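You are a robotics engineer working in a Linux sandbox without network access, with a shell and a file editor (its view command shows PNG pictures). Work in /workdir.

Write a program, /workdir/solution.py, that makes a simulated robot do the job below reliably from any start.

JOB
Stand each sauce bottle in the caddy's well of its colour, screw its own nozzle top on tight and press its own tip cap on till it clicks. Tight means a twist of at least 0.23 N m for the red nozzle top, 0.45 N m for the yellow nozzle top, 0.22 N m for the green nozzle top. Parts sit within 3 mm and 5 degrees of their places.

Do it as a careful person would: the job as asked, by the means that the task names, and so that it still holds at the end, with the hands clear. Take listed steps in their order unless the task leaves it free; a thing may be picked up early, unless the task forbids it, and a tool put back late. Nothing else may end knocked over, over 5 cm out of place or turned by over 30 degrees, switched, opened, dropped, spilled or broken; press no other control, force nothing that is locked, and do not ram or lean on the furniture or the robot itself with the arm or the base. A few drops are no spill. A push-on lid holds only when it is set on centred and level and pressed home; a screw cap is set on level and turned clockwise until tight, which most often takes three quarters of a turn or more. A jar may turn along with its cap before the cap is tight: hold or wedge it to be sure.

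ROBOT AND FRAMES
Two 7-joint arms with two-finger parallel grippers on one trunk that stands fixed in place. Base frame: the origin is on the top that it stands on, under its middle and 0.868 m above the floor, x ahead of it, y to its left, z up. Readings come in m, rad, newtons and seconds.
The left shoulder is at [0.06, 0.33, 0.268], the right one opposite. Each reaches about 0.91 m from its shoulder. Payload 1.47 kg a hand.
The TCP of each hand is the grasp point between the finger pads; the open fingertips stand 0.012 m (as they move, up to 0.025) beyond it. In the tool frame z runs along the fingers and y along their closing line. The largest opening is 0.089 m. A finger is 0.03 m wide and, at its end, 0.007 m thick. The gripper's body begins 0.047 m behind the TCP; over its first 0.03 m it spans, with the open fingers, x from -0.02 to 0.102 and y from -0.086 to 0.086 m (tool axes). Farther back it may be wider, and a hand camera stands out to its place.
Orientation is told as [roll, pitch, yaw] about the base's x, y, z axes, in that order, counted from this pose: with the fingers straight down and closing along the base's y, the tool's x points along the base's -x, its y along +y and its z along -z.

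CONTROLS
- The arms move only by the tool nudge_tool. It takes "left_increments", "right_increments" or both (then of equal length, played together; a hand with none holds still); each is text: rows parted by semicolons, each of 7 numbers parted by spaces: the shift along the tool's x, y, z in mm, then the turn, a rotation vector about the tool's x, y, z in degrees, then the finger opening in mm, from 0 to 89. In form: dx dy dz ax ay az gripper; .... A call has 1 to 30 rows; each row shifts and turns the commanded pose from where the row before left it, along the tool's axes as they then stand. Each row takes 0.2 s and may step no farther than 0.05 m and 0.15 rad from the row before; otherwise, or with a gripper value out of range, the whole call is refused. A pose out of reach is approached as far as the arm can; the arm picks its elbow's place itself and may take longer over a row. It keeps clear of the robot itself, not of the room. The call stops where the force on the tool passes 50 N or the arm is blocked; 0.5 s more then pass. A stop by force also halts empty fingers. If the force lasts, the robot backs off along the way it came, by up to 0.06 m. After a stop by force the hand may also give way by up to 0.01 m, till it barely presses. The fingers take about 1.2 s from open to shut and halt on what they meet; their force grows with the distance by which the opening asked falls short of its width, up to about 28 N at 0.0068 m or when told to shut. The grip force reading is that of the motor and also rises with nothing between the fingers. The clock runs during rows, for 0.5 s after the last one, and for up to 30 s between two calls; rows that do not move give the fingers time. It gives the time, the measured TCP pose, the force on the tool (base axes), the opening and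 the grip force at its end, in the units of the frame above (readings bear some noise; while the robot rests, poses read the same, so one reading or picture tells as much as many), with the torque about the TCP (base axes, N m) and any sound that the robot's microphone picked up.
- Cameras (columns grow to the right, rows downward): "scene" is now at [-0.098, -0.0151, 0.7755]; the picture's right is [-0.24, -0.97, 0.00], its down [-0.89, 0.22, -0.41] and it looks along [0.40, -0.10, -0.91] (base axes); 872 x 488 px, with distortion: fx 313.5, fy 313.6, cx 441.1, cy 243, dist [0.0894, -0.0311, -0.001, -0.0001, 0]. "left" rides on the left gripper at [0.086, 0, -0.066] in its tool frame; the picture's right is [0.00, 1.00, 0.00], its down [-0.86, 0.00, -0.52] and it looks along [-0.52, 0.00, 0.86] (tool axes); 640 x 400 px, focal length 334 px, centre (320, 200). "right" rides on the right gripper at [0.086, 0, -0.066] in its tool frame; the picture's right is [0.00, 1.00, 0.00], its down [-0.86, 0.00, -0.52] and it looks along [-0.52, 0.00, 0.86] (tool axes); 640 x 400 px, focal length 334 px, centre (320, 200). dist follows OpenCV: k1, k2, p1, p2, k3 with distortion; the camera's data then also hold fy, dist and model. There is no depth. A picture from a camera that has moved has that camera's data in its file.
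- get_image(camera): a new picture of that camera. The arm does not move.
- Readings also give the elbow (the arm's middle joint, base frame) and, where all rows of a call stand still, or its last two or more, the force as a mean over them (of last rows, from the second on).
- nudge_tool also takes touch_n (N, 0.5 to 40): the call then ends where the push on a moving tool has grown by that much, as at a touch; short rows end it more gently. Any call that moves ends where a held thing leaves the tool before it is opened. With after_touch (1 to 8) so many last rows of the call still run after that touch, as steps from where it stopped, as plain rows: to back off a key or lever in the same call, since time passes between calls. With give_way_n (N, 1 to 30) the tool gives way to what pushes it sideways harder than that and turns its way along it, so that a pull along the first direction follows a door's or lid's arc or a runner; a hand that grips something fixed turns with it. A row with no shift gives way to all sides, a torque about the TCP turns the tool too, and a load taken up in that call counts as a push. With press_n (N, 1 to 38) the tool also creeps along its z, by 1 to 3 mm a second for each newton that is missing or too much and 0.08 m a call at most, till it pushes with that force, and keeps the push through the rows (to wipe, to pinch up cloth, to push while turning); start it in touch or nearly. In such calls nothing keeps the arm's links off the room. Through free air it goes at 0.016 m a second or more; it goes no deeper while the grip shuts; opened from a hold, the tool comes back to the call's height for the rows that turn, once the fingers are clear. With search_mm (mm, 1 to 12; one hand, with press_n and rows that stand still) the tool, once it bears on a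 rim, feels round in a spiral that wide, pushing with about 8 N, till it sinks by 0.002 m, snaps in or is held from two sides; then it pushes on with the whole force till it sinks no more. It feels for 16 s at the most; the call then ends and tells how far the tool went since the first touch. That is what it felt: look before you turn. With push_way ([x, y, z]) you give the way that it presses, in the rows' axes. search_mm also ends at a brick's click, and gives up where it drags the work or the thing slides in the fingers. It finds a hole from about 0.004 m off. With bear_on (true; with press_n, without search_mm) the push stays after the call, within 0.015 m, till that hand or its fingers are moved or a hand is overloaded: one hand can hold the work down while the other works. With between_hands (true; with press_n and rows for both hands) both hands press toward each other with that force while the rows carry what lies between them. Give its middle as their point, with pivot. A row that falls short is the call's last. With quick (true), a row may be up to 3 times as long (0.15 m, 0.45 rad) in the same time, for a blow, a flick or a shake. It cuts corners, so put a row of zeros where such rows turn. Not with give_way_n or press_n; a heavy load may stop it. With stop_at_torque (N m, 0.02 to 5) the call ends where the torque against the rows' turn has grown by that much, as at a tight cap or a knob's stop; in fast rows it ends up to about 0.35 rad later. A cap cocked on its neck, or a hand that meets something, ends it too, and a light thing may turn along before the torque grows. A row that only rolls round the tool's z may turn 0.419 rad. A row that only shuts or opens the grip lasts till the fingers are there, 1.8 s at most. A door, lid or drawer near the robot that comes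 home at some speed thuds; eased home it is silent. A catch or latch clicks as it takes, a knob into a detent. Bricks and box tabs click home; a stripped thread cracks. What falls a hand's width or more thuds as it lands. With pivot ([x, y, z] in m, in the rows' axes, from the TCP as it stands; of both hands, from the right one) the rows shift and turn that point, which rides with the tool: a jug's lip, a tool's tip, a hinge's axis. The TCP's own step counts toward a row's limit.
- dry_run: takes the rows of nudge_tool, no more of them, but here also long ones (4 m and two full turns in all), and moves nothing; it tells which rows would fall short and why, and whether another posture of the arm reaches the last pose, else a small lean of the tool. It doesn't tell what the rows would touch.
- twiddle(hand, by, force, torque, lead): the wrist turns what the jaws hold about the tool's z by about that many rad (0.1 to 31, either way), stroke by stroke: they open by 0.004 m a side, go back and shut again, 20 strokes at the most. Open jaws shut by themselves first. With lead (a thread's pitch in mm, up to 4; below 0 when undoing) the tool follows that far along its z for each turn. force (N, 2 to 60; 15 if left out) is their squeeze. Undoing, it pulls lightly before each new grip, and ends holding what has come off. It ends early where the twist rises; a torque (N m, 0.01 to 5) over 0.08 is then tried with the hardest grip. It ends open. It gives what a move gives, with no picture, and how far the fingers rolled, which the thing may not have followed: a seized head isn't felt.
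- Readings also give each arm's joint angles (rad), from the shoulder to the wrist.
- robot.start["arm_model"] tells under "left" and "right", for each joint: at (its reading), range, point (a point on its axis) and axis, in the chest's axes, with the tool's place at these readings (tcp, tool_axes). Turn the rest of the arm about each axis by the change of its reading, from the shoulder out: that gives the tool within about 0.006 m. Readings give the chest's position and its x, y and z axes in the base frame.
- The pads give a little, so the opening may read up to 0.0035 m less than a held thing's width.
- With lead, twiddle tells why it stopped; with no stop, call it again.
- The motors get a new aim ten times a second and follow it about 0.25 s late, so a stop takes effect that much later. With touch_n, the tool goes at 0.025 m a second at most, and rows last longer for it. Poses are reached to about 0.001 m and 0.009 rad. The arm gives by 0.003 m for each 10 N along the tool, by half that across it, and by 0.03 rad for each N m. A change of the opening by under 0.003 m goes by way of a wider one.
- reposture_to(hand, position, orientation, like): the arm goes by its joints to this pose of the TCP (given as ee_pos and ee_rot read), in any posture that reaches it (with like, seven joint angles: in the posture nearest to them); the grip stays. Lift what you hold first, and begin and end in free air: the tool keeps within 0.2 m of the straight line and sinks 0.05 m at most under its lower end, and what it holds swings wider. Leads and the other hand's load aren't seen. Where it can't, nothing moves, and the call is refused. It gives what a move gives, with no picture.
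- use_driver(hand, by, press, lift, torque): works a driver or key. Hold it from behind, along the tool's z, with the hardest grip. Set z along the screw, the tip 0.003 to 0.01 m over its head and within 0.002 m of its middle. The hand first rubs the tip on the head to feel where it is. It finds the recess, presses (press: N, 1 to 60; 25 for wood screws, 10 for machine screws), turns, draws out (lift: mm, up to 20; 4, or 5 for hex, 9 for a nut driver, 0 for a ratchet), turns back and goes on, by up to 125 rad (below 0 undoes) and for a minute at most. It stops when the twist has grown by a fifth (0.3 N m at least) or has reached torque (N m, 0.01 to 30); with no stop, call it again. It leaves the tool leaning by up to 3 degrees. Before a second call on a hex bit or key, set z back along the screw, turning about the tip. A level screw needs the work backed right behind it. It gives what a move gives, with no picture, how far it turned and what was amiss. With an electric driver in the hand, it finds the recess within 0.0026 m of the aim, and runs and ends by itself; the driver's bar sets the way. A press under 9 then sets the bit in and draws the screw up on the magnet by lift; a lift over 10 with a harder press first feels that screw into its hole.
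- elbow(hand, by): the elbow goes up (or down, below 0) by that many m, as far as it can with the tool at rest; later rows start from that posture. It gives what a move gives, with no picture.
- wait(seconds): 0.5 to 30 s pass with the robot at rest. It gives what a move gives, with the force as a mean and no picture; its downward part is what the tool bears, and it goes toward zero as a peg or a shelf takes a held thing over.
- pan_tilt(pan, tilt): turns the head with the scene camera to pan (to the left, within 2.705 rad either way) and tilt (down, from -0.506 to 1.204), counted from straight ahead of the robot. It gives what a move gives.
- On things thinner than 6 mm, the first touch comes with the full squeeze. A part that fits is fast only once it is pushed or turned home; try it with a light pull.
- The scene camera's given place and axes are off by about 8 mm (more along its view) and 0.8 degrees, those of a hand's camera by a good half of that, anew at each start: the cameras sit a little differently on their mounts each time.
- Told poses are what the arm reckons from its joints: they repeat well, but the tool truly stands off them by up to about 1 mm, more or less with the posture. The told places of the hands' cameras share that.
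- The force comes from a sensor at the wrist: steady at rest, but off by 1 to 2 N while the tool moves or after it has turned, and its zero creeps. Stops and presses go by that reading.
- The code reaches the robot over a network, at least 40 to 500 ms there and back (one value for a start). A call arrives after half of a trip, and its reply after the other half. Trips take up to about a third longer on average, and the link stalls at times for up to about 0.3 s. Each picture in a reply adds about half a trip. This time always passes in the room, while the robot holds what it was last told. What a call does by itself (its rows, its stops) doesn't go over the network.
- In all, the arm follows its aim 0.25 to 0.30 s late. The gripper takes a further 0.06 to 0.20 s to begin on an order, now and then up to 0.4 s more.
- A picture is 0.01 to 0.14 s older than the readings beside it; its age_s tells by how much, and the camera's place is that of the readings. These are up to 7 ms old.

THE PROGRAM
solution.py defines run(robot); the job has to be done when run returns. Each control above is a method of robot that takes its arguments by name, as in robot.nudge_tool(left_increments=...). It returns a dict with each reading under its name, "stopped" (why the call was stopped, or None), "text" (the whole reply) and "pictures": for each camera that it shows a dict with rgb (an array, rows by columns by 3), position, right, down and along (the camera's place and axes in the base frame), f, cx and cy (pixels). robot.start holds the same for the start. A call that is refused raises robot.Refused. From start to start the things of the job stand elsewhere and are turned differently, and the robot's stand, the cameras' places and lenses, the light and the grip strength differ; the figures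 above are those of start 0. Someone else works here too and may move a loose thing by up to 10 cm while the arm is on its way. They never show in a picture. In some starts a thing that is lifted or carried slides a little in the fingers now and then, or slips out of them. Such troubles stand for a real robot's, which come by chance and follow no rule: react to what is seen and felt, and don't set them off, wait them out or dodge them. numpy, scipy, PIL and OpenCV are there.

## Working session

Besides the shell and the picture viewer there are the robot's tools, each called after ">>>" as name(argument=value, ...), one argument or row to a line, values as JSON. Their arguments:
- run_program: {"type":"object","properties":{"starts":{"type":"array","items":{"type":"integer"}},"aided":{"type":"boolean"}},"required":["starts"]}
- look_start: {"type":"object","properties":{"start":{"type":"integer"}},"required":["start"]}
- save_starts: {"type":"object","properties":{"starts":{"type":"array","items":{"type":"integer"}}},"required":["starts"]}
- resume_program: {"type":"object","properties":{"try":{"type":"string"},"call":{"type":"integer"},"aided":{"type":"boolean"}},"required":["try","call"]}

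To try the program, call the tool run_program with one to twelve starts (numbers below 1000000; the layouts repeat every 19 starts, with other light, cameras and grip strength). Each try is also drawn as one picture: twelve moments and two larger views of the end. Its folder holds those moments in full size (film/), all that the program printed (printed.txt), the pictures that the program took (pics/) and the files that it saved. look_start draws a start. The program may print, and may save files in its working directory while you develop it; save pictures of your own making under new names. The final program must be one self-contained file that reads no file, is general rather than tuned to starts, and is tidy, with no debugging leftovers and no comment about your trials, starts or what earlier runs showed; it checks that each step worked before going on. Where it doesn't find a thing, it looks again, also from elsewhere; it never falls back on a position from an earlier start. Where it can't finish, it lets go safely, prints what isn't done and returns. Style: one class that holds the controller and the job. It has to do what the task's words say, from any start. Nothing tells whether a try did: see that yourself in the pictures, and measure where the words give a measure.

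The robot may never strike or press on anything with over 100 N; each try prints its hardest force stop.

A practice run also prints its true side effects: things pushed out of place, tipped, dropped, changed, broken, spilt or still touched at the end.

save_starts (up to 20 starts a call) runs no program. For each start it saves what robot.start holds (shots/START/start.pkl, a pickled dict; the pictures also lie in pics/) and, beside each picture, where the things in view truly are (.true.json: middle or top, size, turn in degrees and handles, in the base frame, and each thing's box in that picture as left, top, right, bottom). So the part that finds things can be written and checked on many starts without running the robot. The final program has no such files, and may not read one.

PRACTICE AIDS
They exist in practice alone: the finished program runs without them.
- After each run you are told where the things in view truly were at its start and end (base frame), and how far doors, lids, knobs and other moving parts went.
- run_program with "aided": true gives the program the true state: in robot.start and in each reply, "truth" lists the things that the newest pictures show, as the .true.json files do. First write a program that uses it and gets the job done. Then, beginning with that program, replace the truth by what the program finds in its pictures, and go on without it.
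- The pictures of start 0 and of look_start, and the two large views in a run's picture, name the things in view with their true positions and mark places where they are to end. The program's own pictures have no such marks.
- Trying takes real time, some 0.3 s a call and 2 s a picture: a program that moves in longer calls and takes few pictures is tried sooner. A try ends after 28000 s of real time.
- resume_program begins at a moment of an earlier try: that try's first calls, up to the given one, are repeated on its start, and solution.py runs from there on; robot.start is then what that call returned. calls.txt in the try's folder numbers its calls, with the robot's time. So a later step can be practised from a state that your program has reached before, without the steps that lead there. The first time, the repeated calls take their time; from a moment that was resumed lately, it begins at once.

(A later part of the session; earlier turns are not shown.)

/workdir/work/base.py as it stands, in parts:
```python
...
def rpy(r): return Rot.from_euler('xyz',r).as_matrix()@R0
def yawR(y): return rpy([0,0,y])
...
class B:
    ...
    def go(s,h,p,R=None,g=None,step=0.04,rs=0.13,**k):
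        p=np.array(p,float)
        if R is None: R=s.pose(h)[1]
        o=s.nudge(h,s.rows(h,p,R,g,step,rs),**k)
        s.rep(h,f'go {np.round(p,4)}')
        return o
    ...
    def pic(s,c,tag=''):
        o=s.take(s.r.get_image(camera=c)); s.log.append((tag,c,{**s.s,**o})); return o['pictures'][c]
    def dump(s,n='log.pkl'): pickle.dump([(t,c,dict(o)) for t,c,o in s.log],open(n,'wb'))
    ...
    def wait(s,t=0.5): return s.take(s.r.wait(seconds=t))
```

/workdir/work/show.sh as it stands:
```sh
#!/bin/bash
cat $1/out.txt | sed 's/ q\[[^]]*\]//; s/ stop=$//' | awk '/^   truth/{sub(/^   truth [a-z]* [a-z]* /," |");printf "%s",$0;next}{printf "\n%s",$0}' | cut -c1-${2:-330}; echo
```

View /workdir/work/m.png

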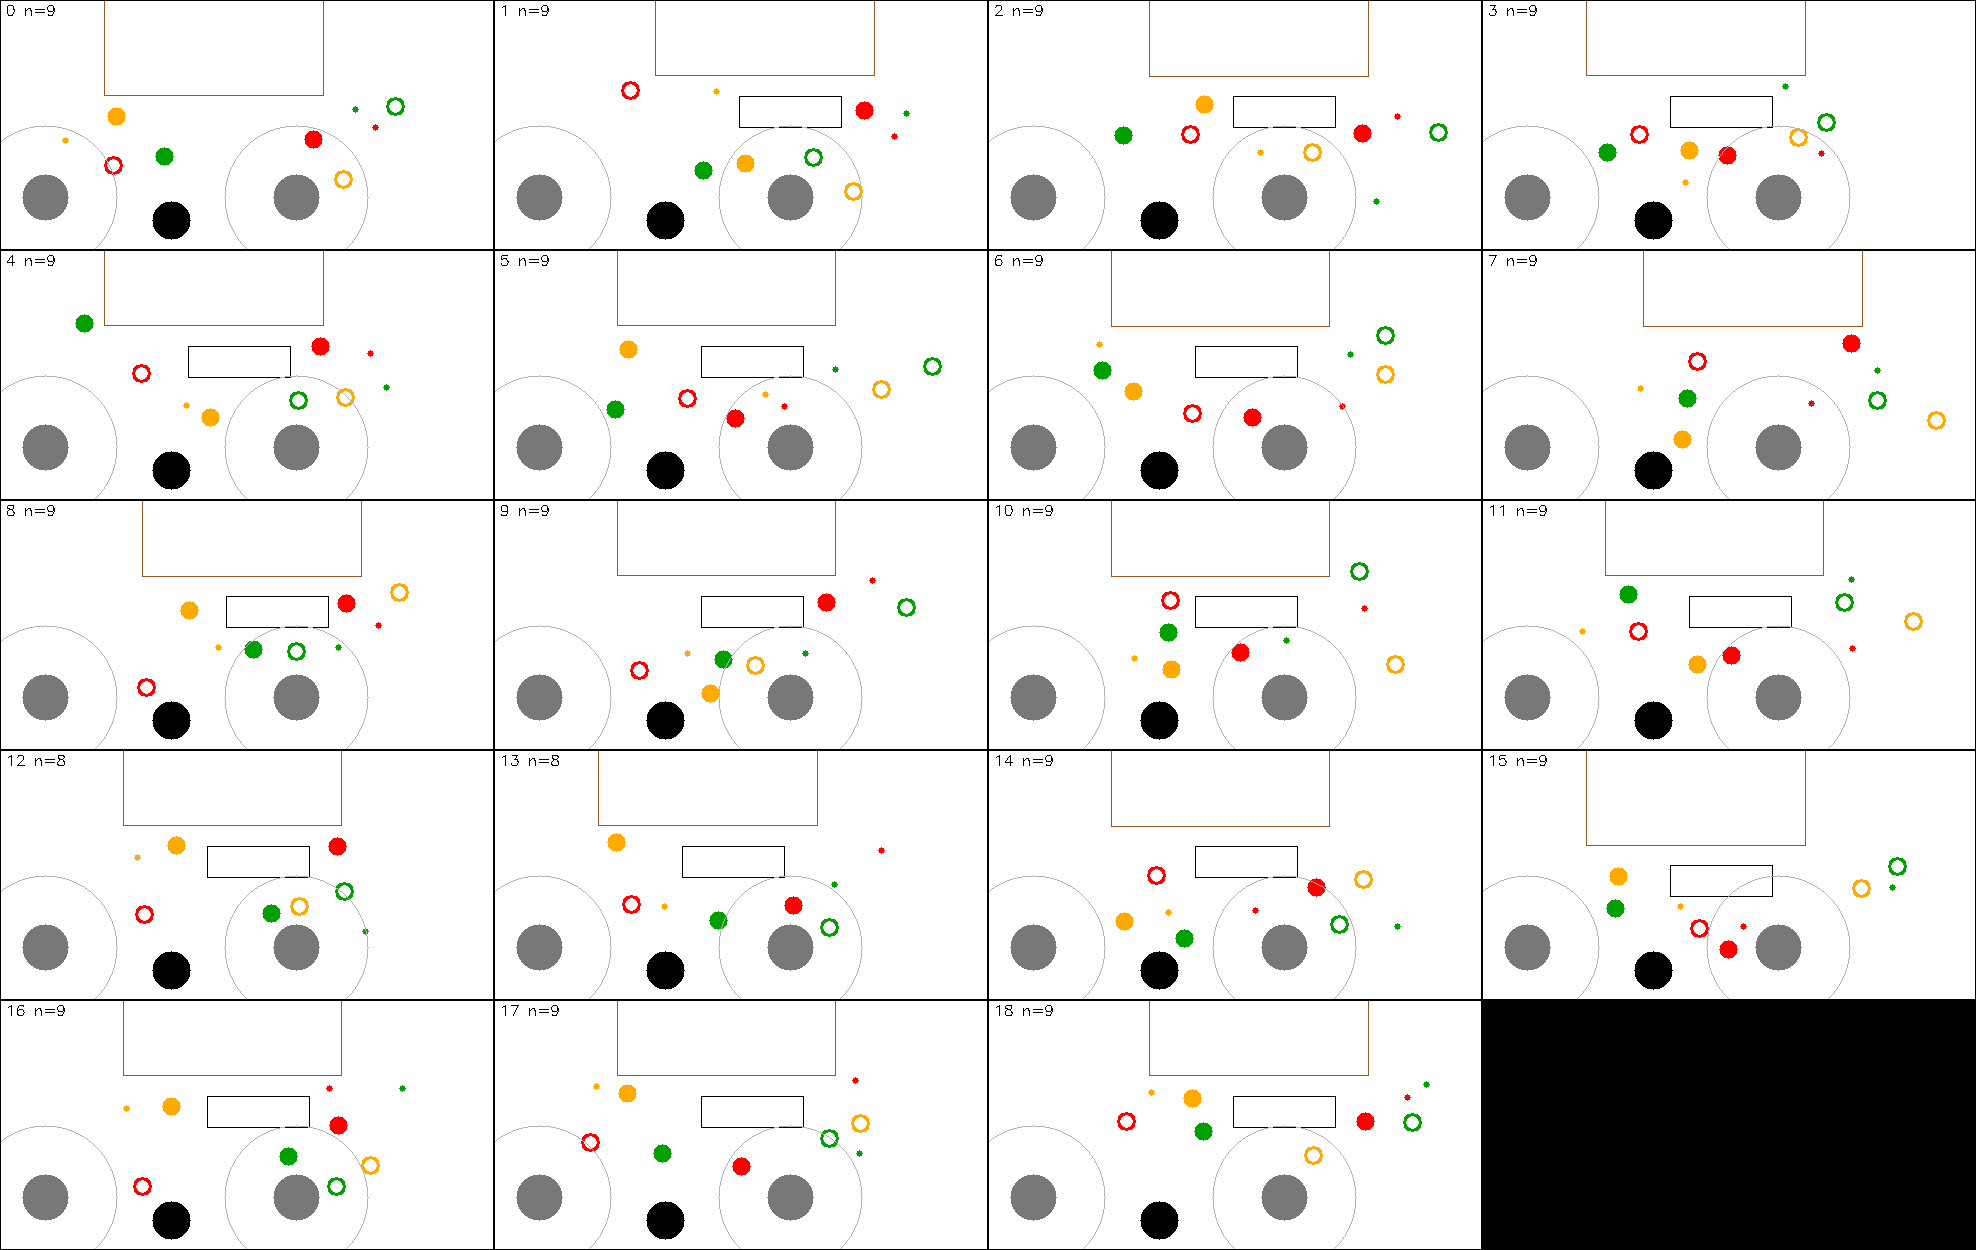

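```bash
cd /workdir; python3 -c "
import pickle
L=pickle.load(open('work/lay.pkl','rb'))
for n,t in L[9].items(): print(n,t['centre'],t['size'])
"
cat > work/e6.py <<'EOF'
def run(robot):
    b=B(robot); h='right'
    b.go('left',[0.4,0.3,0.35],yawR(0.5))
    def shot(p,yaw,lean=0,tag=''):
        b.go(h,p,rpy([0,lean,yaw])); b.wait(0.6); b.pic(h,tag)
    b.go(h,[0.3,-0.55,0.3],yawR(1.2))
    shot([0.285,-0.23,0.2],1.0,0,'caddy'); shot([0.285,-0.23,0.2],2.5,0,'caddy'); shot([0.285,-0.23,0.2],4.0,0,'caddy'); shot([0.285,-0.23,0.2],5.3,0,'caddy')
    shot([0.285,-0.23,0.3],4.7,0,'caddy'); shot([0.33,-0.23,0.3],3.14,0,'caddy'); shot([0.285,-0.23,0.10],3.14,0,'caddy');  b.go(h,[0.285,-0.23,0.2]); shot([0.3,-0.25,0.3],1.6,0.3,'caddy')
    T=np.array(b.truth['green nozzle top']['centre']); C=np.array(b.truth['red tip cap']['centre']); O=np.array(b.truth['red sauce bottle']['centre'])
    for y in (1.0,2.6,4.0): shot([*O[:2],0.2],y,0,'bottle')
    b.go(h,[*T[:2],0.2],yawR(2.6))
    for y in (4.0,2.6,1.0): shot([*T[:2],0.09],y,0,'top')
    shot([*T[:2],0.05],1.57,0,'top')
    shot([T[0],T[1]+0.0,0.055],1.57,-0.6,'top')
    shot([T[0],T[1]+0.0,0.13],1.57,-0.6,'bottle')
    shot([O[0],O[1]-0.08,0.13],1.57,-0.75,'bottle')
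    shot([O[0],O[1]-0.03,0.15],1.57,-0.75,'bottle')
    b.go(h,[C[0],C[1],0.2],yawR(1.57))
    for y in (3.5,2.0): shot([*C[:2],0.06],y,0,'cap')
    shot([*C[:2],0.035],3.0,0,'cap')
    shot([*C[:2],0.04],3.0,-0.55,'cap')
    b.go(h,[C[0],C[1],0.2],yawR(3.0))
    b.dump()
EOF
cat work/base.py work/kin.py work/e6.py > solution.py
```

```text
red sauce bottle [0.31, -0.425, 0.073] [0.052, 0.052, 0.145]
yellow sauce bottle [0.07, -0.12, 0.073] [0.052, 0.052, 0.145]
green sauce bottle [0.16, -0.153, 0.073] [0.052, 0.052, 0.145]
red nozzle top [0.132, 0.068, 0.025] [0.043, 0.043, 0.05]
red tip cap [0.368, -0.547, 0.011] [0.017, 0.017, 0.021]
yellow nozzle top [0.144, -0.239, 0.025] [0.043, 0.043, 0.05]
yellow tip cap [0.176, -0.059, 0.011] [0.017, 0.017, 0.021]
green nozzle top [0.297, -0.636, 0.025] [0.043, 0.043, 0.05]
green tip cap [0.176, -0.37, 0.011] [0.017, 0.017, 0.021]
fork [0.658, -0.125, 0.022] [0.177, 0.024, 0.02]
large wooden board [0.605, -0.163, 0.006] [0.574, 0.449, 0.012]
slotted spoon [0.53, -0.247, 0.022] [0.188, 0.048, 0.02]
bottle caddy [0.285, -0.23, 0.026] [0.27, 0.08, 0.052]
```

>>> run_program(
  starts=[9],
  aided=true,
)

```text
start 9: the program ran to its end; ended at 104 s after 75 calls; force stops 0; side effects: none; picture: runs/016_start9/film.png
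truly, at the start (base frame, m): red sauce bottle middle [0.31, -0.425, 0.073], turned -98.0 degrees; yellow sauce bottle middle [0.07, -0.12, 0.073], turned 79.0 degrees; green sauce bottle middle [0.16, -0.153, 0.073], turned -96.0 degrees; red nozzle top middle [0.132, 0.068, 0.025], turned -57.0 degrees; red tip cap middle [0.368, -0.547, 0.011], turned -102.0 degrees; yellow nozzle top middle [0.144, -0.239, 0.025], turned -45.0 degrees; yellow tip cap middle [0.176, -0.059, 0.011], turned -140.0 degrees; green nozzle top middle [0.297, -0.636, 0.025], turned 66.0 degrees; green tip cap middle [0.176, -0.37, 0.011], turned 174.0 degrees; fork middle [0.498, -0.134, 0.022], turned 20.0 degrees; fork middle [0.59, -0.021, 0.025], turned 68.0 degrees; fork middle [0.641, -0.002, 0.022], turned 144.0 degrees; large wooden board middle [0.605, -0.163, 0.006], turned -90.0 degrees; fork middle [0.658, -0.125, 0.022], turned -34.0 degrees; slotted spoon middle [0.53, -0.247, 0.022], turned -105.0 degrees; bottle caddy middle [0.285, -0.23, 0.026], turned -90.0 degrees
truly, at the end (base frame, m): red sauce bottle middle [0.31, -0.425, 0.073], turned -98.0 degrees; yellow sauce bottle middle [0.07, -0.12, 0.073], turned 79.0 degrees; green sauce bottle middle [0.16, -0.153, 0.073], turned -96.0 degrees; red nozzle top middle [0.132, 0.068, 0.025], turned -57.0 degrees; red tip cap middle [0.368, -0.547, 0.011], turned -102.0 degrees; yellow nozzle top middle [0.144, -0.239, 0.025], turned -45.0 degrees; yellow tip cap middle [0.176, -0.059, 0.011], turned -140.0 degrees; green nozzle top middle [0.297, -0.636, 0.025], turned 66.0 degrees; green tip cap middle [0.176, -0.37, 0.011], turned 174.0 degrees; bottle caddy middle [0.285, -0.23, 0.026], turned -90.0 degrees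; slotted spoon middle [0.53, -0.247, 0.022], turned -105.0 degrees
```

```bash
cd /workdir; cat > work/sheet.py <<'EOF'
import pickle,cv2,numpy as np,sys
L=pickle.load(open(sys.argv[1],'rb')); sc=float(sys.argv[2]); cols=int(sys.argv[3])
idx=list(map(int,sys.argv[4:])) or range(len(L))
ims=[]
for i in idx:
    t,c,o=L[i]
    im=cv2.resize(o['pictures'][c]['rgb'][:,:,::-1],(int(640*sc),int(400*sc)),interpolation=cv2.INTER_AREA if sc<1 else cv2.INTER_CUBIC); cv2.putText(im,f'{i} {t}',(3,14),0,0.5,(255,0,255)); ims.append(im)
while len(ims)%cols: ims.append(ims[0]*0)
cv2.imwrite('work/m.png',np.vstack([np.hstack(ims[i:i+cols]) for i in range(0,len(ims),cols)]))
EOF
python3 work/sheet.py runs/016_start9/log.pkl 0.6 5; python3 -c "
import pickle
L=pickle.load(open('/workdir/runs/016_start9/log.pkl','rb'))
p=L[0][2]['pictures']['right']; print({k:v for k,v in p.items() if k!='rgb'})
p=pickle.load(open('/workdir/shots/0/start.pkl','rb'))['pictures']['scene']; print({k:v for k,v in p.items() if k!='rgb'})"
```

```text
{'position': array([ 0.2381, -0.3029,  0.2673]), 'right': array([-0.8434,  0.5373,  0.0054]), 'down': array([0.4612, 0.7187, 0.5203]), 'along': array([ 0.2758,  0.4413, -0.854 ]), 'f': 334.4, 'cx': 320.0, 'cy': 200.0, 'age_s': 0.02}
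{'position': array([-0.098 , -0.0151,  0.7755]), 'right': array([-0.237 , -0.9715,  0.    ]), 'down': array([-0.8868,  0.2163, -0.4084]), 'along': array([ 0.3968, -0.0968, -0.9128]), 'f': 313.5, 'cx': 441.1, 'cy': 243.0, 'fy': 313.6, 'dist': array([ 0.0894, -0.0311, -0.001 , -0.0001,  0.    ]), 'model': 'radial', 'age_s': 0.095}
```

View /workdir/work/m.png

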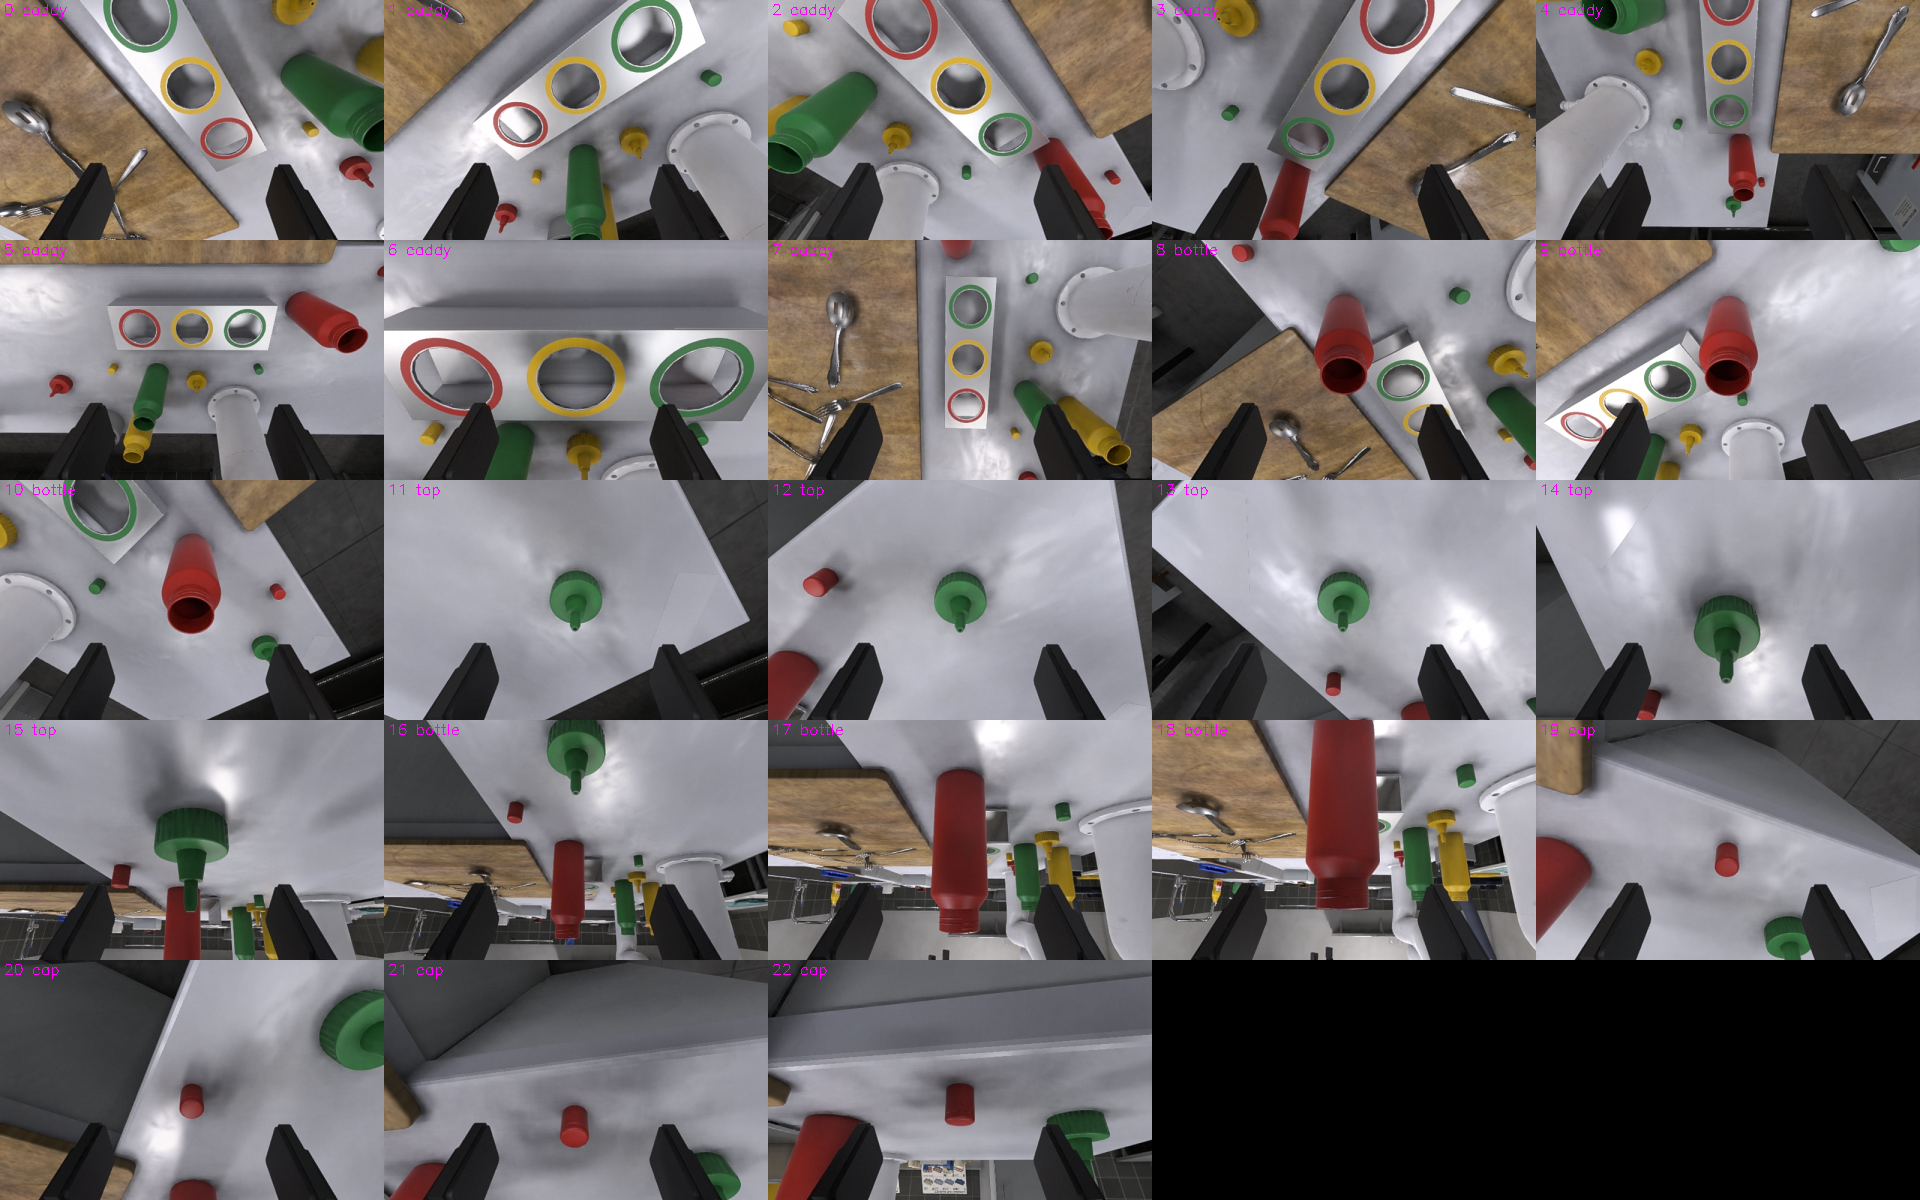

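```bash
cd /workdir; cat > work/vis0.py <<'EOF'
import numpy as np,cv2,pickle
from scipy.spatial.transform import Rotation as Rot
from scipy.optimize import least_squares
HUES={'red':(-18,18,0.35),'yellow':(38.5,62,0.55),'green':(90,165,0.22)}
CH={'red':(1,-.5,-.5),'yellow':(.5,.5,-1),'green':(-.5,1,-.5)}
def balanced(rgb):
    im=cv2.GaussianBlur(rgb.astype(np.float32)/255,(0,0),0.7)
    for lim in (0.3,0.12):
        s=im[::4,::4].reshape(-1,3); hi,lo=s.max(1),s.min(1)
        g=s[(hi-lo<lim*hi)&(hi>0.25)&(hi<0.95)]
        if len(g)>200:
            m=np.median(g/g.mean(1,keepdims=True),0); im=im/m.astype(np.float32)
    return im
def masks(im):
    h,s,v=cv2.split(cv2.cvtColor(im,cv2.COLOR_RGB2HSV)); h=np.where(h>270,h-360,h)
    return {c:((h>a)&(h<b)&(s>m)&(s*v>0.05)).astype(np.uint8) for c,(a,b,m) in HUES.items()}
def edges(im,mask,c):
    sc=im@np.float32(CH[c])
    cs=cv2.findContours(mask,cv2.RETR_LIST,cv2.CHAIN_APPROX_NONE)[0]
    cs=[k for k in cs if len(k)>10]
    if not cs: return np.zeros((0,2))
    p=np.vstack(cs)[:,0]; H,W=mask.shape
    p=p[(p.min(1)>3)&(p[:,0]<W-4)&(p[:,1]<H-4)]
    gy,gx=np.gradient(cv2.GaussianBlur(mask.astype(np.float32),(0,0),1.5))
    n=-np.c_[gx[p[:,1],p[:,0]],gy[p[:,1],p[:,0]]]; n/=np.linalg.norm(n,axis=1,keepdims=True)+1e-9
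    t=np.arange(-2.75,3.5,0.5); xy=(p[:,None]+t[None,:,None]*n[:,None]).astype(np.float32)
    pr=cv2.remap(sc,xy[...,0],xy[...,1],cv2.INTER_LINEAR)
    hi,lo=pr[:,:3].max(1),pr[:,-3:].min(1)
    off=np.clip((pr-lo[:,None])/np.maximum(hi-lo,1e-3)[:,None],0,1).sum(1)*0.5-3
    ok=(hi-lo>0.04)&(np.abs(off)<2.5)
    return (p+off[:,None]*n)[ok]
def camT(c):
    T=np.eye(4); T[:3,:3]=Rot.from_matrix(np.c_[c['right'],c['down'],c['along']]).as_matrix(); T[:3,3]=c['position']; return T
def corr(x):
    T=np.eye(4); T[:3,:3]=Rot.from_rotvec(x[3:6]).as_matrix(); T[:3,3]=x[:3]; return T
def rays(c,p,o=0.5):
    d=np.c_[(p[:,0]+o-c['cx'])/c['f'],(p[:,1]+o-c['cy'])/c['f'],np.ones(len(p))]; return d/np.linalg.norm(d,axis=1)[:,None]
def onplane(T,d,z):
    D=d@T[:3,:3].T; t=(z-T[2,3])/D[:,2]; return T[:3,3]+t[:,None]*D,t
EOF
cat > work/t1.py <<'EOF'
import sys; sys.path.insert(0,'work')
from vis0 import *
L=pickle.load(open('runs/016_start9/log.pkl','rb'))
W0={'red':(0.285,-0.142),'yellow':(0.285,-0.23),'green':(0.285,-0.318)}
obs=[]
for i in range(8):
    c=L[i][2]['pictures']['right']; im=balanced(c['rgb']); M=masks(im)
    for k,col in enumerate(W0):
        d=rays(c,edges(im,M[col],col)); X,t=onplane(camT(c),d,0.052)
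        r=np.linalg.norm(X[:,:2]-W0[col],axis=1); m=(r<0.05)&(r>0.018)&(t>0)
        obs.append((i,k,camT(c),d[m]))
def res(x,z=None,split=False):
    out=[]
    for i,k,T,d in obs:
        X,t=onplane(T@corr(x),d,x[14] if z is None else z); r=np.linalg.norm(X[:,:2]-x[6+2*k:8+2*k],axis=1)
        out.append((np.abs(r-x[12])-x[13])/t*334)
    return out if split else np.concatenate(out)
for z in (0.052,None):
    x=np.r_[np.zeros(6),np.ravel(list(W0.values())),0.033,0.0,0.052]
    for sc,hw in ((8,0),(2,1),(0.4,1)):
        x=least_squares(lambda x:res(np.r_[x[:13],x[13]*hw,x[14]],z),x,loss='cauchy',f_scale=sc,x_scale=0.001).x
        if hw==0: x[13]=0.003
    print(np.round(x*1000,2)); print([ (o[0],o[1],len(r),round(float(np.median(np.abs(r))),2)) for o,r in zip(obs,res(x,z,True)) if len(r)])
    np.save('work/cal9.npy' if z else 'work/cal9f.npy',x)
EOF
python3 work/t1.py; python3 work/sheet.py runs/016_start9/log.pkl 1.5 2 6 15 18 22
```

```text
[   2.06   -2.26   -0.33   -5.58   -9.4    -3.98  285.49 -141.6   285.41
 -229.53  285.3  -317.5    31.64    2.98   52.  ]
[(0, 0, 406, 0.14), (0, 1, 506, 0.19), (0, 2, 399, 0.14), (1, 0, 433, 0.26), (1, 1, 510, 0.23), (1, 2, 573, 0.33), (2, 0, 448, 0.27), (2, 1, 512, 0.26), (2, 2, 420, 0.33), (3, 0, 412, 0.24), (3, 1, 509, 0.2), (3, 2, 407, 0.25), (4, 0, 199, 0.12), (4, 1, 382, 0.14), (4, 2, 314, 0.16), (5, 0, 343, 0.16), (5, 1, 344, 0.19), (5, 2, 346, 0.26), (6, 0, 723, 0.17), (6, 1, 764, 0.19), (6, 2, 768, 0.2), (7, 0, 311, 0.22), (7, 1, 339, 0.2), (7, 2, 374, 0.22)]
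[   1.97   -1.11   -1.63   -4.58   -8.96   -4.67  285.42 -141.72  285.41
 -229.5   285.38 -317.32   31.58    2.97   53.86]
[(0, 0, 406, 0.18), (0, 1, 506, 0.22), (0, 2, 399, 0.12), (1, 0, 433, 0.27), (1, 1, 510, 0.21), (1, 2, 573, 0.26), (2, 0, 448, 0.32), (2, 1, 512, 0.26), (2, 2, 420, 0.33), (3, 0, 412, 0.24), (3, 1, 509, 0.19), (3, 2, 407, 0.26), (4, 0, 199, 0.08), (4, 1, 382, 0.11), (4, 2, 314, 0.15), (5, 0, 343, 0.14), (5, 1, 344, 0.17), (5, 2, 346, 0.24), (6, 0, 723, 0.16), (6, 1, 764, 0.21), (6, 2, 768, 0.19), (7, 0, 311, 0.09), (7, 1, 339, 0.12), (7, 2, 374, 0.09)]
```

View /workdir/work/m.png

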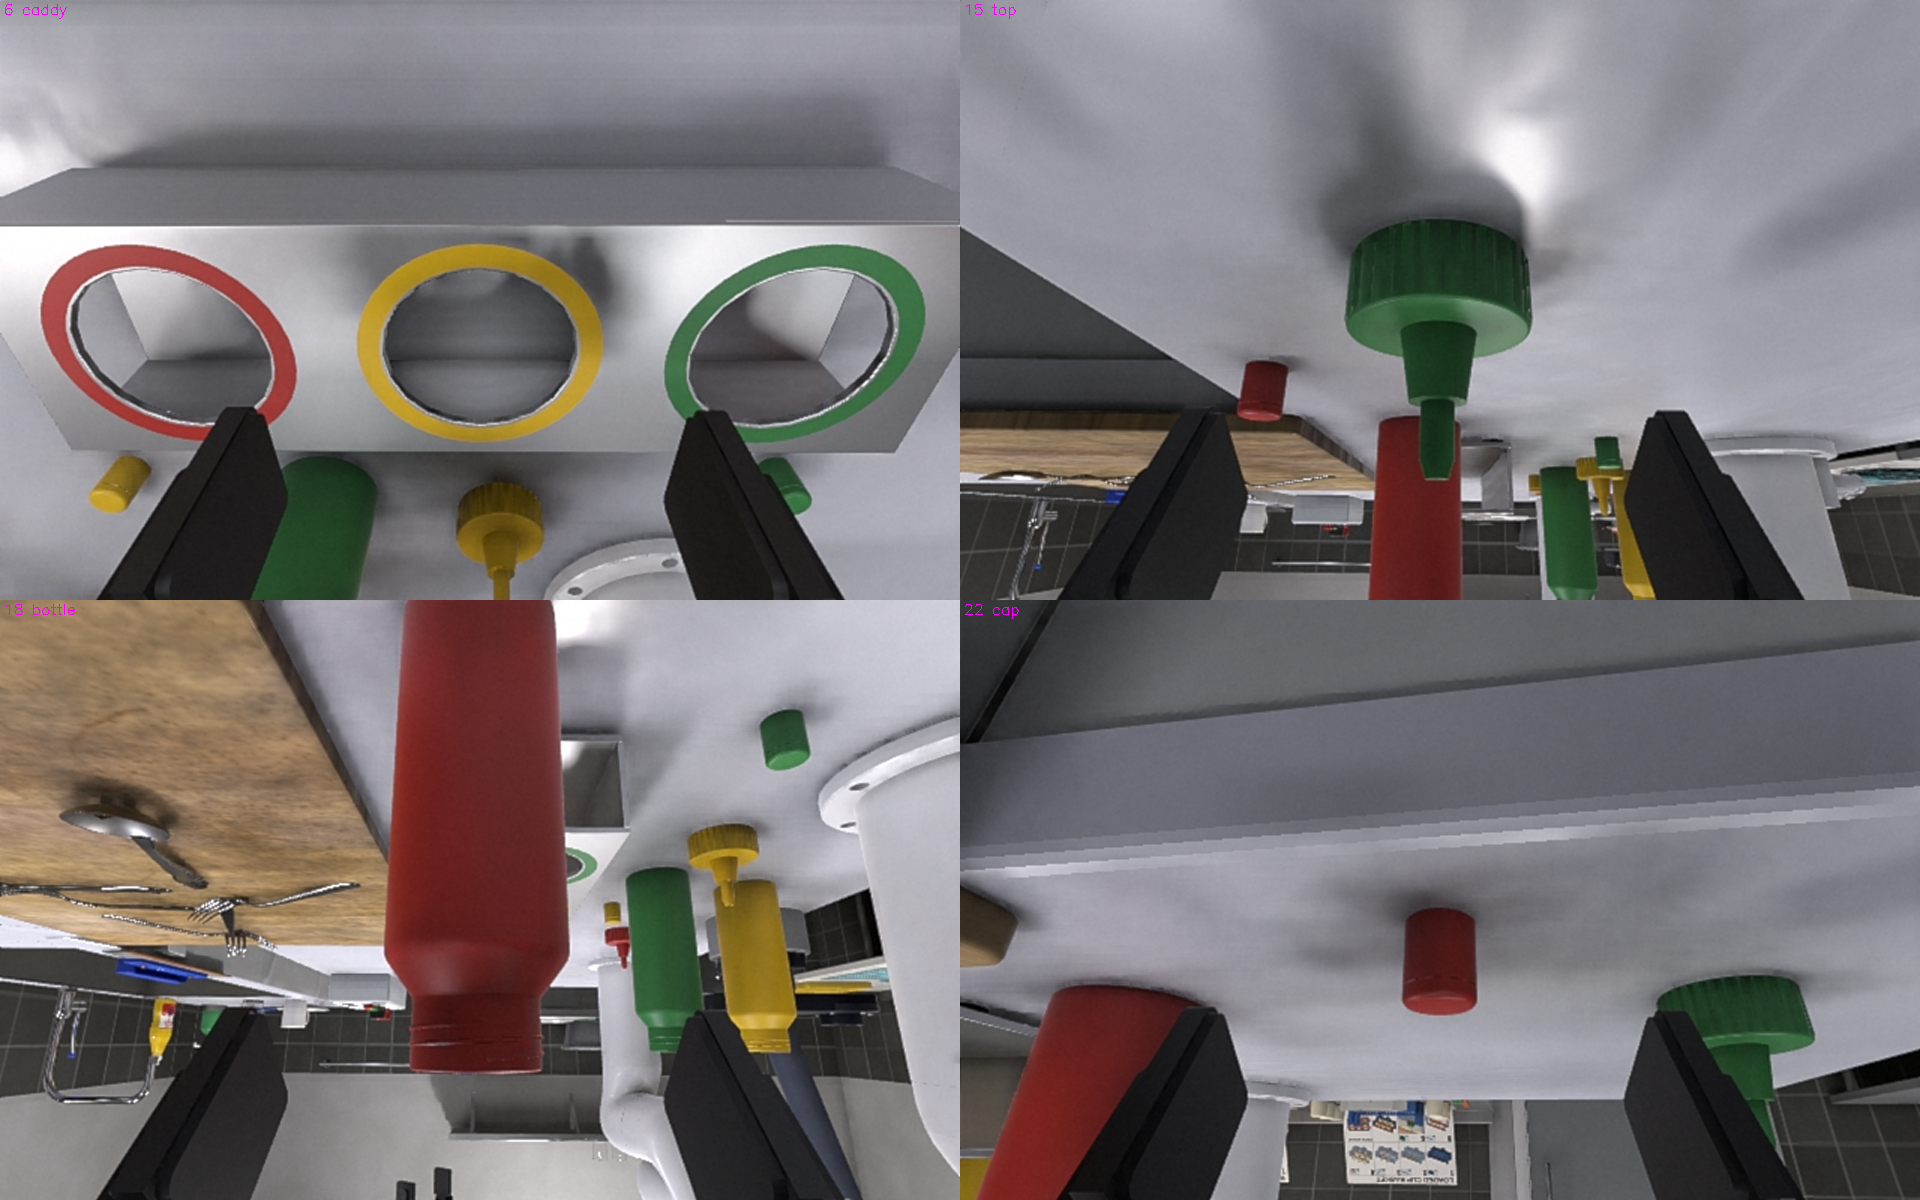

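```bash
cd /workdir; cat > work/t2.py <<'EOF'
import sys; sys.path.insert(0,'work')
from vis0 import *
L=pickle.load(open('runs/016_start9/log.pkl','rb'))
cal=np.load('work/cal9.npy')
def sdf(prof,r,z):
    P=np.array(prof,float); a,b=P[:-1],P[1:]; q=np.stack([r,z],-1)[...,None,:]
    t=np.clip(((q-a)*(b-a)).sum(-1)/((b-a)**2).sum(-1),0,1); d=np.linalg.norm(q-a-t[...,None]*(b-a),axis=-1).min(-1)
    ins=(z>P[0,1])&(z<P[-1,1])&(r<np.interp(z,P[1:-1,1]+1e-6*np.arange(len(P)-2),P[1:-1,0]))
    return np.where(ins,-d,d)
def miss(prof,base,o,D):
    h=prof[-1][1]; c=base+[0,0,h/2]; t0=D@(c-o); w=h/2+12
    for n in range(3):
        t=t0[:,None]+np.linspace(-w,w,31); X=o+t[...,None]*D[:,None]-base
        s=sdf(prof,np.hypot(X[...,0],X[...,1]),X[...,2]); k=s.argmin(1); t0=t[np.arange(len(t)),k]; w/=10
    return s.min(1)/t0*334
SP={'bottle':('red',(310,-425),[8,9,10,17,18],lambda p:[(0,0),(p[0]-p[6],0),(p[0],p[6]),(p[0],p[1]),(p[2],p[3]),(p[4],p[5]),(0,p[5])],[26,115,18.5,126,18.5,145,1.5]),
 'top':('green',(297,-636),[11,12,13,14,15],lambda p:[(0,0),(p[0],0),(p[0],p[1]),(p[0]-1,p[1]+1),(p[2],p[1]+1),(p[3],p[4]),(p[5],p[4]),(p[5],p[6]),(p[7],p[8]),(0,p[8])],[21.5,15,8,6,33,3.2,45,2,50]),
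 'cap':('red',(368,-547),[19,20,21,22],lambda p:[(0,0),(p[0],0),(p[1],p[2]-p[3]),(p[1]-p[3],p[2]),(0,p[2])],[8.5,8.5,21,1.2])}
for kind,(col,xy,idx,mk,p0) in SP.items():
    obs=[]
    for i in idx:
        c=L[i][2]['pictures']['right']; im=balanced(c['rgb']); M=masks(im); T=camT(c)@corr(cal)
        D=rays(c,edges(im,M[col],col))@T[:3,:3].T; o=T[:3,3]*1000
        m=np.abs(miss(mk(p0),np.r_[xy,0.],o,D))<9; obs.append((o,D[m][::2]))
    f=lambda x:[miss(mk(x[3:]),np.r_[x[:2],x[2]],o,D) for o,D in obs]
    x=np.r_[xy,0,p0].astype(float)
    for sc in (2,0.5): x=least_squares(lambda x:np.concatenate(f(x)),x,loss='cauchy',f_scale=sc,diff_step=None,max_nfev=25).x
    print(kind,np.round(x,2),[(len(r),round(float(np.median(np.abs(r))),2)) for r in f(x)],flush=True)
EOF
time python3 work/t2.py
```

```text
bottle [ 310.29 -424.34    0.68   25.42  115.     17.21  126.56   17.5   144.27
    1.54] [(186, 0.26), (192, 0.26), (194, 0.2), (327, 0.39), (351, 0.27)]
top [ 296.64 -635.74    0.64   21.27   16.45    8.67    6.12   33.35    3.56
   44.41    2.33   49.26] [(130, 0.17), (132, 0.24), (131, 0.43), (186, 0.52), (220, 0.28)]
cap [ 3.6817e+02 -5.4702e+02  4.1000e-01  8.0800e+00  8.1000e+00  2.0590e+01
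  1.1500e+00] [(75, 0.2), (75, 0.24), (93, 0.17), (102, 0.48)]
real	1m7.801s
user	1m10.748s
sys	0m0.171s
```

```bash
cd /workdir
bash work/show.sh runs/006_start5 300 | head -24; bash work/show.sh runs/007_start5 300 | head -24; python3 -c "
import pickle
s=pickle.load(open('/workdir/shots/0/start.pkl','rb')); print(s.keys())
L=pickle.load(open('/workdir/runs/015_start5/log.pkl','rb')); print([ (o['stopped']) for t,c,o in L][:6])"; grep -o 'stop=stopped.*' runs/00[4-9]*/out.txt runs/01*/out.txt | cut -d= -f2 | cut -c1-200 | sed 's/row [0-9]*/row N/' | sort | uniq -c | sort -rn | head
```

```text
[137.9] right grip 63 -> [0.2853, -0.2302, 0.1729] [-0.011, -0.003, 1.674] F[0.3, 0.4, 0.6] T[-0.06, 0.04, 0.0] w0.0636 g0.0
[142.1] right grip 0 -> [0.2856, -0.2305, 0.1734] [0.005, 0.011, -2.166] F[0.8, 0.4, 0.1] T[-0.05, 0.13, 0.0] w0.0428 g27.4 |top ([0.286, -0.23, 0.166], 124.0, 0, [0.141, 0.191]) |bottle ([0.286, -0.23, 0.08], -28.0, 0, [0.007, 0.152])
[143.9] right turn -> [0.2883, -0.2286, 0.173] [0.0, 0.011, -2.688] F[-5.8, -0.3, 21.0] T[-0.09, 0.28, 0.03] w0.0428 g28.4 |top ([0.29, -0.228, 0.165], 95.0, 1, [0.14, 0.191]) |bottle ([0.288, -0.228, 0.08], -32.0, 1, [0.006, 0.153])
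[145.8] right turn -> [0.2878, -0.2287, 0.1727] [0.006, 0.019, 3.073] F[-3.3, -1.4, 18.7] T[-0.38, 0.2, 0.04] w0.0428 g27.4 |top ([0.289, -0.229, 0.165], 65.0, 1, [0.14, 0.191]) |bottle ([0.287, -0.228, 0.08], -33.0, 1, [0.006, 0.153])
[147.7] right turn -> [0.2901, -0.2283, 0.1716] [-0.011, 0.019, 2.553] F[-8.1, -1.9, 36.3] T[-0.52, 0.39, 0.04] w0.0428 g27.7 |top ([0.292, -0.229, 0.165], 35.0, 2, [0.139, 0.191]) |bottle ([0.288, -0.228, 0.08], -33.0, 2, [0.006, 0.154])
[149.6] right turn -> [0.29, -0.228, 0.1706] [-0.014, 0.009, 2.028] F[-9.6, -2.3, 39.8] T[-0.42, 0.52, 0.04] w0.0432 g27.8 |top ([0.291, -0.229, 0.165], 5.0, 2, [0.139, 0.19]) |bottle ([0.288, -0.228, 0.08], -34.0, 2, [0.006, 0.154])
[151.4] right turn -> [0.2896, -0.2276, 0.1701] [-0.015, -0.003, 1.503] F[-8.1, -2.1, 36.4] T[-0.18, 0.38, 0.05] w0.0432 g27.9 |top ([0.29, -0.228, 0.164], -26.0, 2, [0.138, 0.19]) |bottle ([0.288, -0.228, 0.08], -34.0, 2, [0.006, 0.153])
[153.3] right turn -> [0.2898, -0.2275, 0.1696] [-0.016, -0.019, 0.982] F[-7.4, -1.2, 36.8] T[0.01, 0.19, 0.05] w0.0432 g28.1 |top ([0.29, -0.228, 0.164], -56.0, 2, [0.138, 0.19]) |bottle ([0.288, -0.228, 0.08], -35.0, 2, [0.006, 0.153])
[155.2] right turn -> [0.2906, -0.2275, 0.1686] [-0.005, -0.023, 0.454] F[-7.4, -2.1, 38.8] T[-0.08, 0.05, 0.05] w0.0428 g27.9 |top ([0.291, -0.228, 0.163], -86.0, 2, [0.138, 0.189]) |bottle ([0.288, -0.228, 0.08], -36.0, 2, [0.006, 0.153])
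[157.4] right grip 63 -> [0.2903, -0.2278, 0.1691] [-0.005, -0.019, 0.452] F[-0.8, -0.4, 1.7] T[0.04, -0.12, 0.01] w0.0628 g0.0
[161.9] right grip 0 -> [0.2856, -0.2302, 0.1512] [0.002, 0.012, -2.337] F[0.2, 0.5, -0.1] T[-0.06, 0.02, 0.0] w0.042 g26.4 |top ([0.287, -0.229, 0.163], -86.0, 0, [0.138, 0.188]) |bottle ([0.287, -0.229, 0.08], -36.0, 0, [0.007, 0.152])
[163.9] right turn -> [0.2879, -0.2287, 0.1512] [-0.005, 0.012, -2.86] F[-6.1, -0.8, 20.6] T[0.03, 0.36, 0.15] w0.042 g27.4 |top ([0.289, -0.228, 0.163], -116.0, 1, [0.138, 0.189]) |bottle ([0.287, -0.228, 0.08], -59.0, 1, [0.006, 0.153])
[165.8] right turn -> [0.2882, -0.2289, 0.1513] [-0.003, 0.016, 2.903] F[-5.8, -1.1, 20.9] T[-0.31, 0.26, 0.29] w0.042 g27.0 |top ([0.29, -0.229, 0.163], -146.0, 1, [0.138, 0.189]) |bottle ([0.288, -0.228, 0.08], -86.0, 1, [0.006, 0.153])
[167.7] right turn -> [0.2893, -0.2295, 0.1503] [0.002, 0.019, 2.393] F[-10.3, -7.9, 38.8] T[-0.69, 0.59, 0.48] w0.0428 g27.8 |top ([0.289, -0.23, 0.163], -172.0, 1, [0.137, 0.189]) |bottle ([0.288, -0.228, 0.079], -111.0, 1, [0.006, 0.153])
[169.5] right turn -> [0.288, -0.229, 0.1499] [0.002, 0.002, 1.867] F[-11.3, -5.5, 38.1] T[-0.47, 0.96, 0.47] w0.0428 g27.3 |top ([0.288, -0.228, 0.163], 158.0, 0, [0.138, 0.188]) |bottle ([0.287, -0.228, 0.079], -141.0, 0, [0.006, 0.152])
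[171.4] right turn -> [0.2877, -0.2286, 0.15] [0.002, -0.002, 1.345] F[-14.1, -5.0, 39.8] T[-0.09, 0.76, 0.53] w0.0428 g27.9 |top ([0.289, -0.227, 0.163], 127.0, 1, [0.138, 0.188]) |bottle ([0.288, -0.228, 0.079], -171.0, 1, [0.006, 0.152])
[173.3] right turn -> [0.2877, -0.2284, 0.1503] [0.0, -0.011, 0.826] F[-11.7, -4.3, 37.6] T[-0.07, 0.53, 0.44] w0.0428 g28.0 |top ([0.289, -0.227, 0.163], 96.0, 1, [0.138, 0.189]) |bottle ([0.288, -0.228, 0.079], 159.0, 1, [0.006, 0.153])
[175.2] right turn -> [0.2896, -0.2276, 0.1503] [-0.002, -0.023, 0.293] F[-7.2, -3.5, 36.0] T[0.02, 0.0, 0.38] w0.0436 g28.0 |top ([0.291, -0.228, 0.163], 68.0, 2, [0.138, 0.189]) |bottle ([0.288, -0.228, 0.08], 133.0, 2, [0.006, 0.153])


[157.3] right grip 63 -> [0.2901, -0.2278, 0.1692] [-0.005, -0.017, 0.452] F[-0.7, -0.4, 1.5] T[0.05, -0.1, 0.01] w0.0628 g0.0
[158.3] right up 40 -> [0.285, -0.2307, 0.1905] [0.002, -0.012, 0.452] F[-0.8, -0.3, 1.6] T[0.03, -0.12, 0.0] w0.0628 g0.1
[159.1] right go [ 0.285 -0.23   0.2  ] -> [0.2853, -0.2304, 0.2004] [0.0, 0.002, 0.452] F[-0.9, -0.3, 2.0] T[0.04, -0.13, 0.0] w0.0628 g0.0
[162.5] right go [ 0.285 -0.23   0.163] -> [0.2848, -0.2303, 0.1632] [0.0, 0.0, -2.342] F[0.7, 0.4, 0.3] T[-0.06, 0.1, 0.0] w0.0628 g0.2
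[164.4] right grip 0 -> [0.2847, -0.2304, 0.1631] [0.002, 0.002, -2.342] F[0.9, 0.3, 0.4] T[-0.04, 0.13, 0.0] w0.0424 g27.5 |top ([0.286, -0.229, 0.163], -87.0, 0, [0.138, 0.189]) |bottle ([0.286, -0.229, 0.08], -36.0, 0, [0.007, 0.152])

f,lat 20 0
[166.3] right lean -> [0.2869, -0.229, 0.1629] [0.0, 0.004, -2.342] F[-4.0, -1.4, 19.9] T[-0.18, 0.39, 0.02] w0.0424 g27.3 |top ([0.289, -0.228, 0.163], -86.0, 1, [0.138, 0.189]) |bottle ([0.287, -0.228, 0.079], -36.0, 1, [0.006, 0.153])
[168.0] right turn -> [0.2865, -0.2289, 0.1627] [0.002, 0.007, -2.512] F[-3.4, -1.3, 18.0] T[-0.22, 0.35, 0.04] w0.0424 g27.2 |top ([0.288, -0.228, 0.163], -96.0, 1, [0.138, 0.188]) |bottle ([0.287, -0.228, 0.079], -36.0, 1, [0.006, 0.152])
[169.7] right turn -> [0.2866, -0.2286, 0.1626] [0.002, 0.007, -2.686] F[-4.0, -1.8, 19.9] T[-0.23, 0.42, 0.03] w0.0424 g27.9 |top ([0.289, -0.228, 0.163], -106.0, 1, [0.138, 0.188]) |bottle ([0.287, -0.228, 0.079], -37.0, 1, [0.006, 0.153])
[171.4] right turn -> [0.2863, -0.2284, 0.1625] [0.003, 0.009, -2.861] F[-4.3, -1.3, 19.5] T[-0.25, 0.37, 0.05] w0.0424 g27.5 |top ([0.289, -0.228, 0.163], -116.0, 1, [0.138, 0.188]) |bottle ([0.288, -0.228, 0.08], -38.0, 1, [0.006, 0.153])
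[172.2] right unload -> [0.2863, -0.2291, 0.1628] [0.0, 0.009, -2.862] F[0.4, 0.5, 7.7] T[-0.13, 0.07, 0.02] w0.0424 g27.8
[173.8] right grip 63 -> [0.2864, -0.229, 0.1629] [0.0, 0.009, -2.862] F[1.1, 0.8, 0.1] T[-0.11, 0.16, 0.01] w0.0624 g0.2
[174.8] right up 40 -> [0.2844, -0.2301, 0.1988] [0.002, -0.002, -2.863] F[0.9, 0.6, -0.3] T[-0.09, 0.12, 0.01] w0.0628 g0.1 |top ([0.286, -0.228, 0.163], -117.0, 0, [0.138, 0.188]) |bottle ([0.286, -0.228, 0.08], -38.0, 0, [0.007, 0.152])
[175.7] right go [ 0.285 -0.23   0.2  ] -> [0.2857, -0.2296, 0.2] [0.002, -0.002, -2.863] F[0.7, 0.5, -0.2] T[-0.08, 0.1, 0.01] w0.0628 g0.0
[177.7] right go [ 0.285 -0.23   0.163] -> [0.2849, -0.2303, 0.1632] [-0.005, -0.002, -1.817] F[0.4, 0.5, 0.3] T[-0.07, 0.07, 0.01] w0.0624 g0.0
[179.7] right grip 0 -> [0.2842, -0.2301, 0.1631] [-0.005, 0.0, -1.817] F[0.4, 0.5, 0.4] T[-0.08, 0.07, 0.01] w0.0428 g26.8 |top ([0.285, -0.228, 0.163], -117.0, 1, [0.138, 0.188]) |bottle ([0.285, -0.228, 0.08], -38.0, 1, [0.007, 0.153])

f,lat 38 0
[181.6] right lean -> [0.2894, -0.2284, 0.1617] [0.004, 0.014, -1.819] F[-7.6, -3.8, 37.3] T[-0.04, 0.33, -0.01] w0.0432 g27.8 |top ([0.291, -0.226, 0.163], -116.0, 2, [0.137, 0.189]) |bottle ([0.288, -0.227, 0.08], -38.0, 2, [0.006, 0.153])
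[183.2] right turn -> [0.2901, -0.2278, 0.1611] [0.0, 0.016, -1.988] F[-7.1, -2.6, 37.5] T[0.0, 0.32, 0.02] w0.0432 g27.5 |top ([0.292, -0.225, 0.163], -126.0, 3, [0.137, 0.189]) |bottle ([0.288, -0.227, 0.08], -39.0, 3, [0.006, 0.154])
[184.9] right turn -> [0.2901, -0.2276, 0.1592] [0.002, 0.019, -2.162] F[-6.5, -0.9, 35.1] T[0.06, 0.29, 0.02] w0.0432 g27.7 |top ([0.292, -0.226, 0.163], -136.0, 3, [0.137, 0.189]) |bottle ([0.288, -0.227, 0.08], -40.0, 3, [0.006, 0.154])
[186.6] right turn -> [0.2903, -0.2273, 0.1586] [-0.005, 0.022, -2.337] F[-7.9, -0.4, 38.0] T[0.07, 0.34, 0.03] w0.0428 g26.7 |top ([0.292, -0.225, 0.163], -146.0, 3, [0.137, 0.189]) |bottle ([0.289, -0.227, 0.08], -41.0, 3, [0.006, 0.154])
dict_keys(['stopped', 'text', 't', 'left_ee_pos', 'left_ee_rot', 'left_force', 'left_ft_torque', 'left_width', 'left_grip_force', 'left_joint angles', 'left_elbow', 'right_ee_pos', 'right_ee_rot', 'right_force', 'right_ft_torque', 'right_width', 'right_grip_force', 'right_joint angles', 'right_elbow', 'chest position', 'chest axes', 'head pan, tilt', 'pictures', 'arm_model'])
[None, None, None, None, None, None]
      1 stopped in row N (right hand): the torque grew by the amount asked; the commanded pose is now the measured one stopped in row 9 (right hand): the torque grew by the amount asked; the commanded pose is
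      1 stopped in row N (right hand): the force on the tool changed by as much as was asked; the commanded pose now lies on the row's line, as far along as the tool got stopped in row 1 (right hand): the for
      1 stopped in row N (right hand): the force on the tool changed by as much as was asked; the commanded pose now l stopped in row 1 (right hand): the force on the tool changed by as much as was asked; the
      1 stopped in row N (left hand): the force on the tool changed by as much as was asked; the commanded pose now lies on the row's line, as far along as the tool got stopped in row 2 (left hand): the force
```

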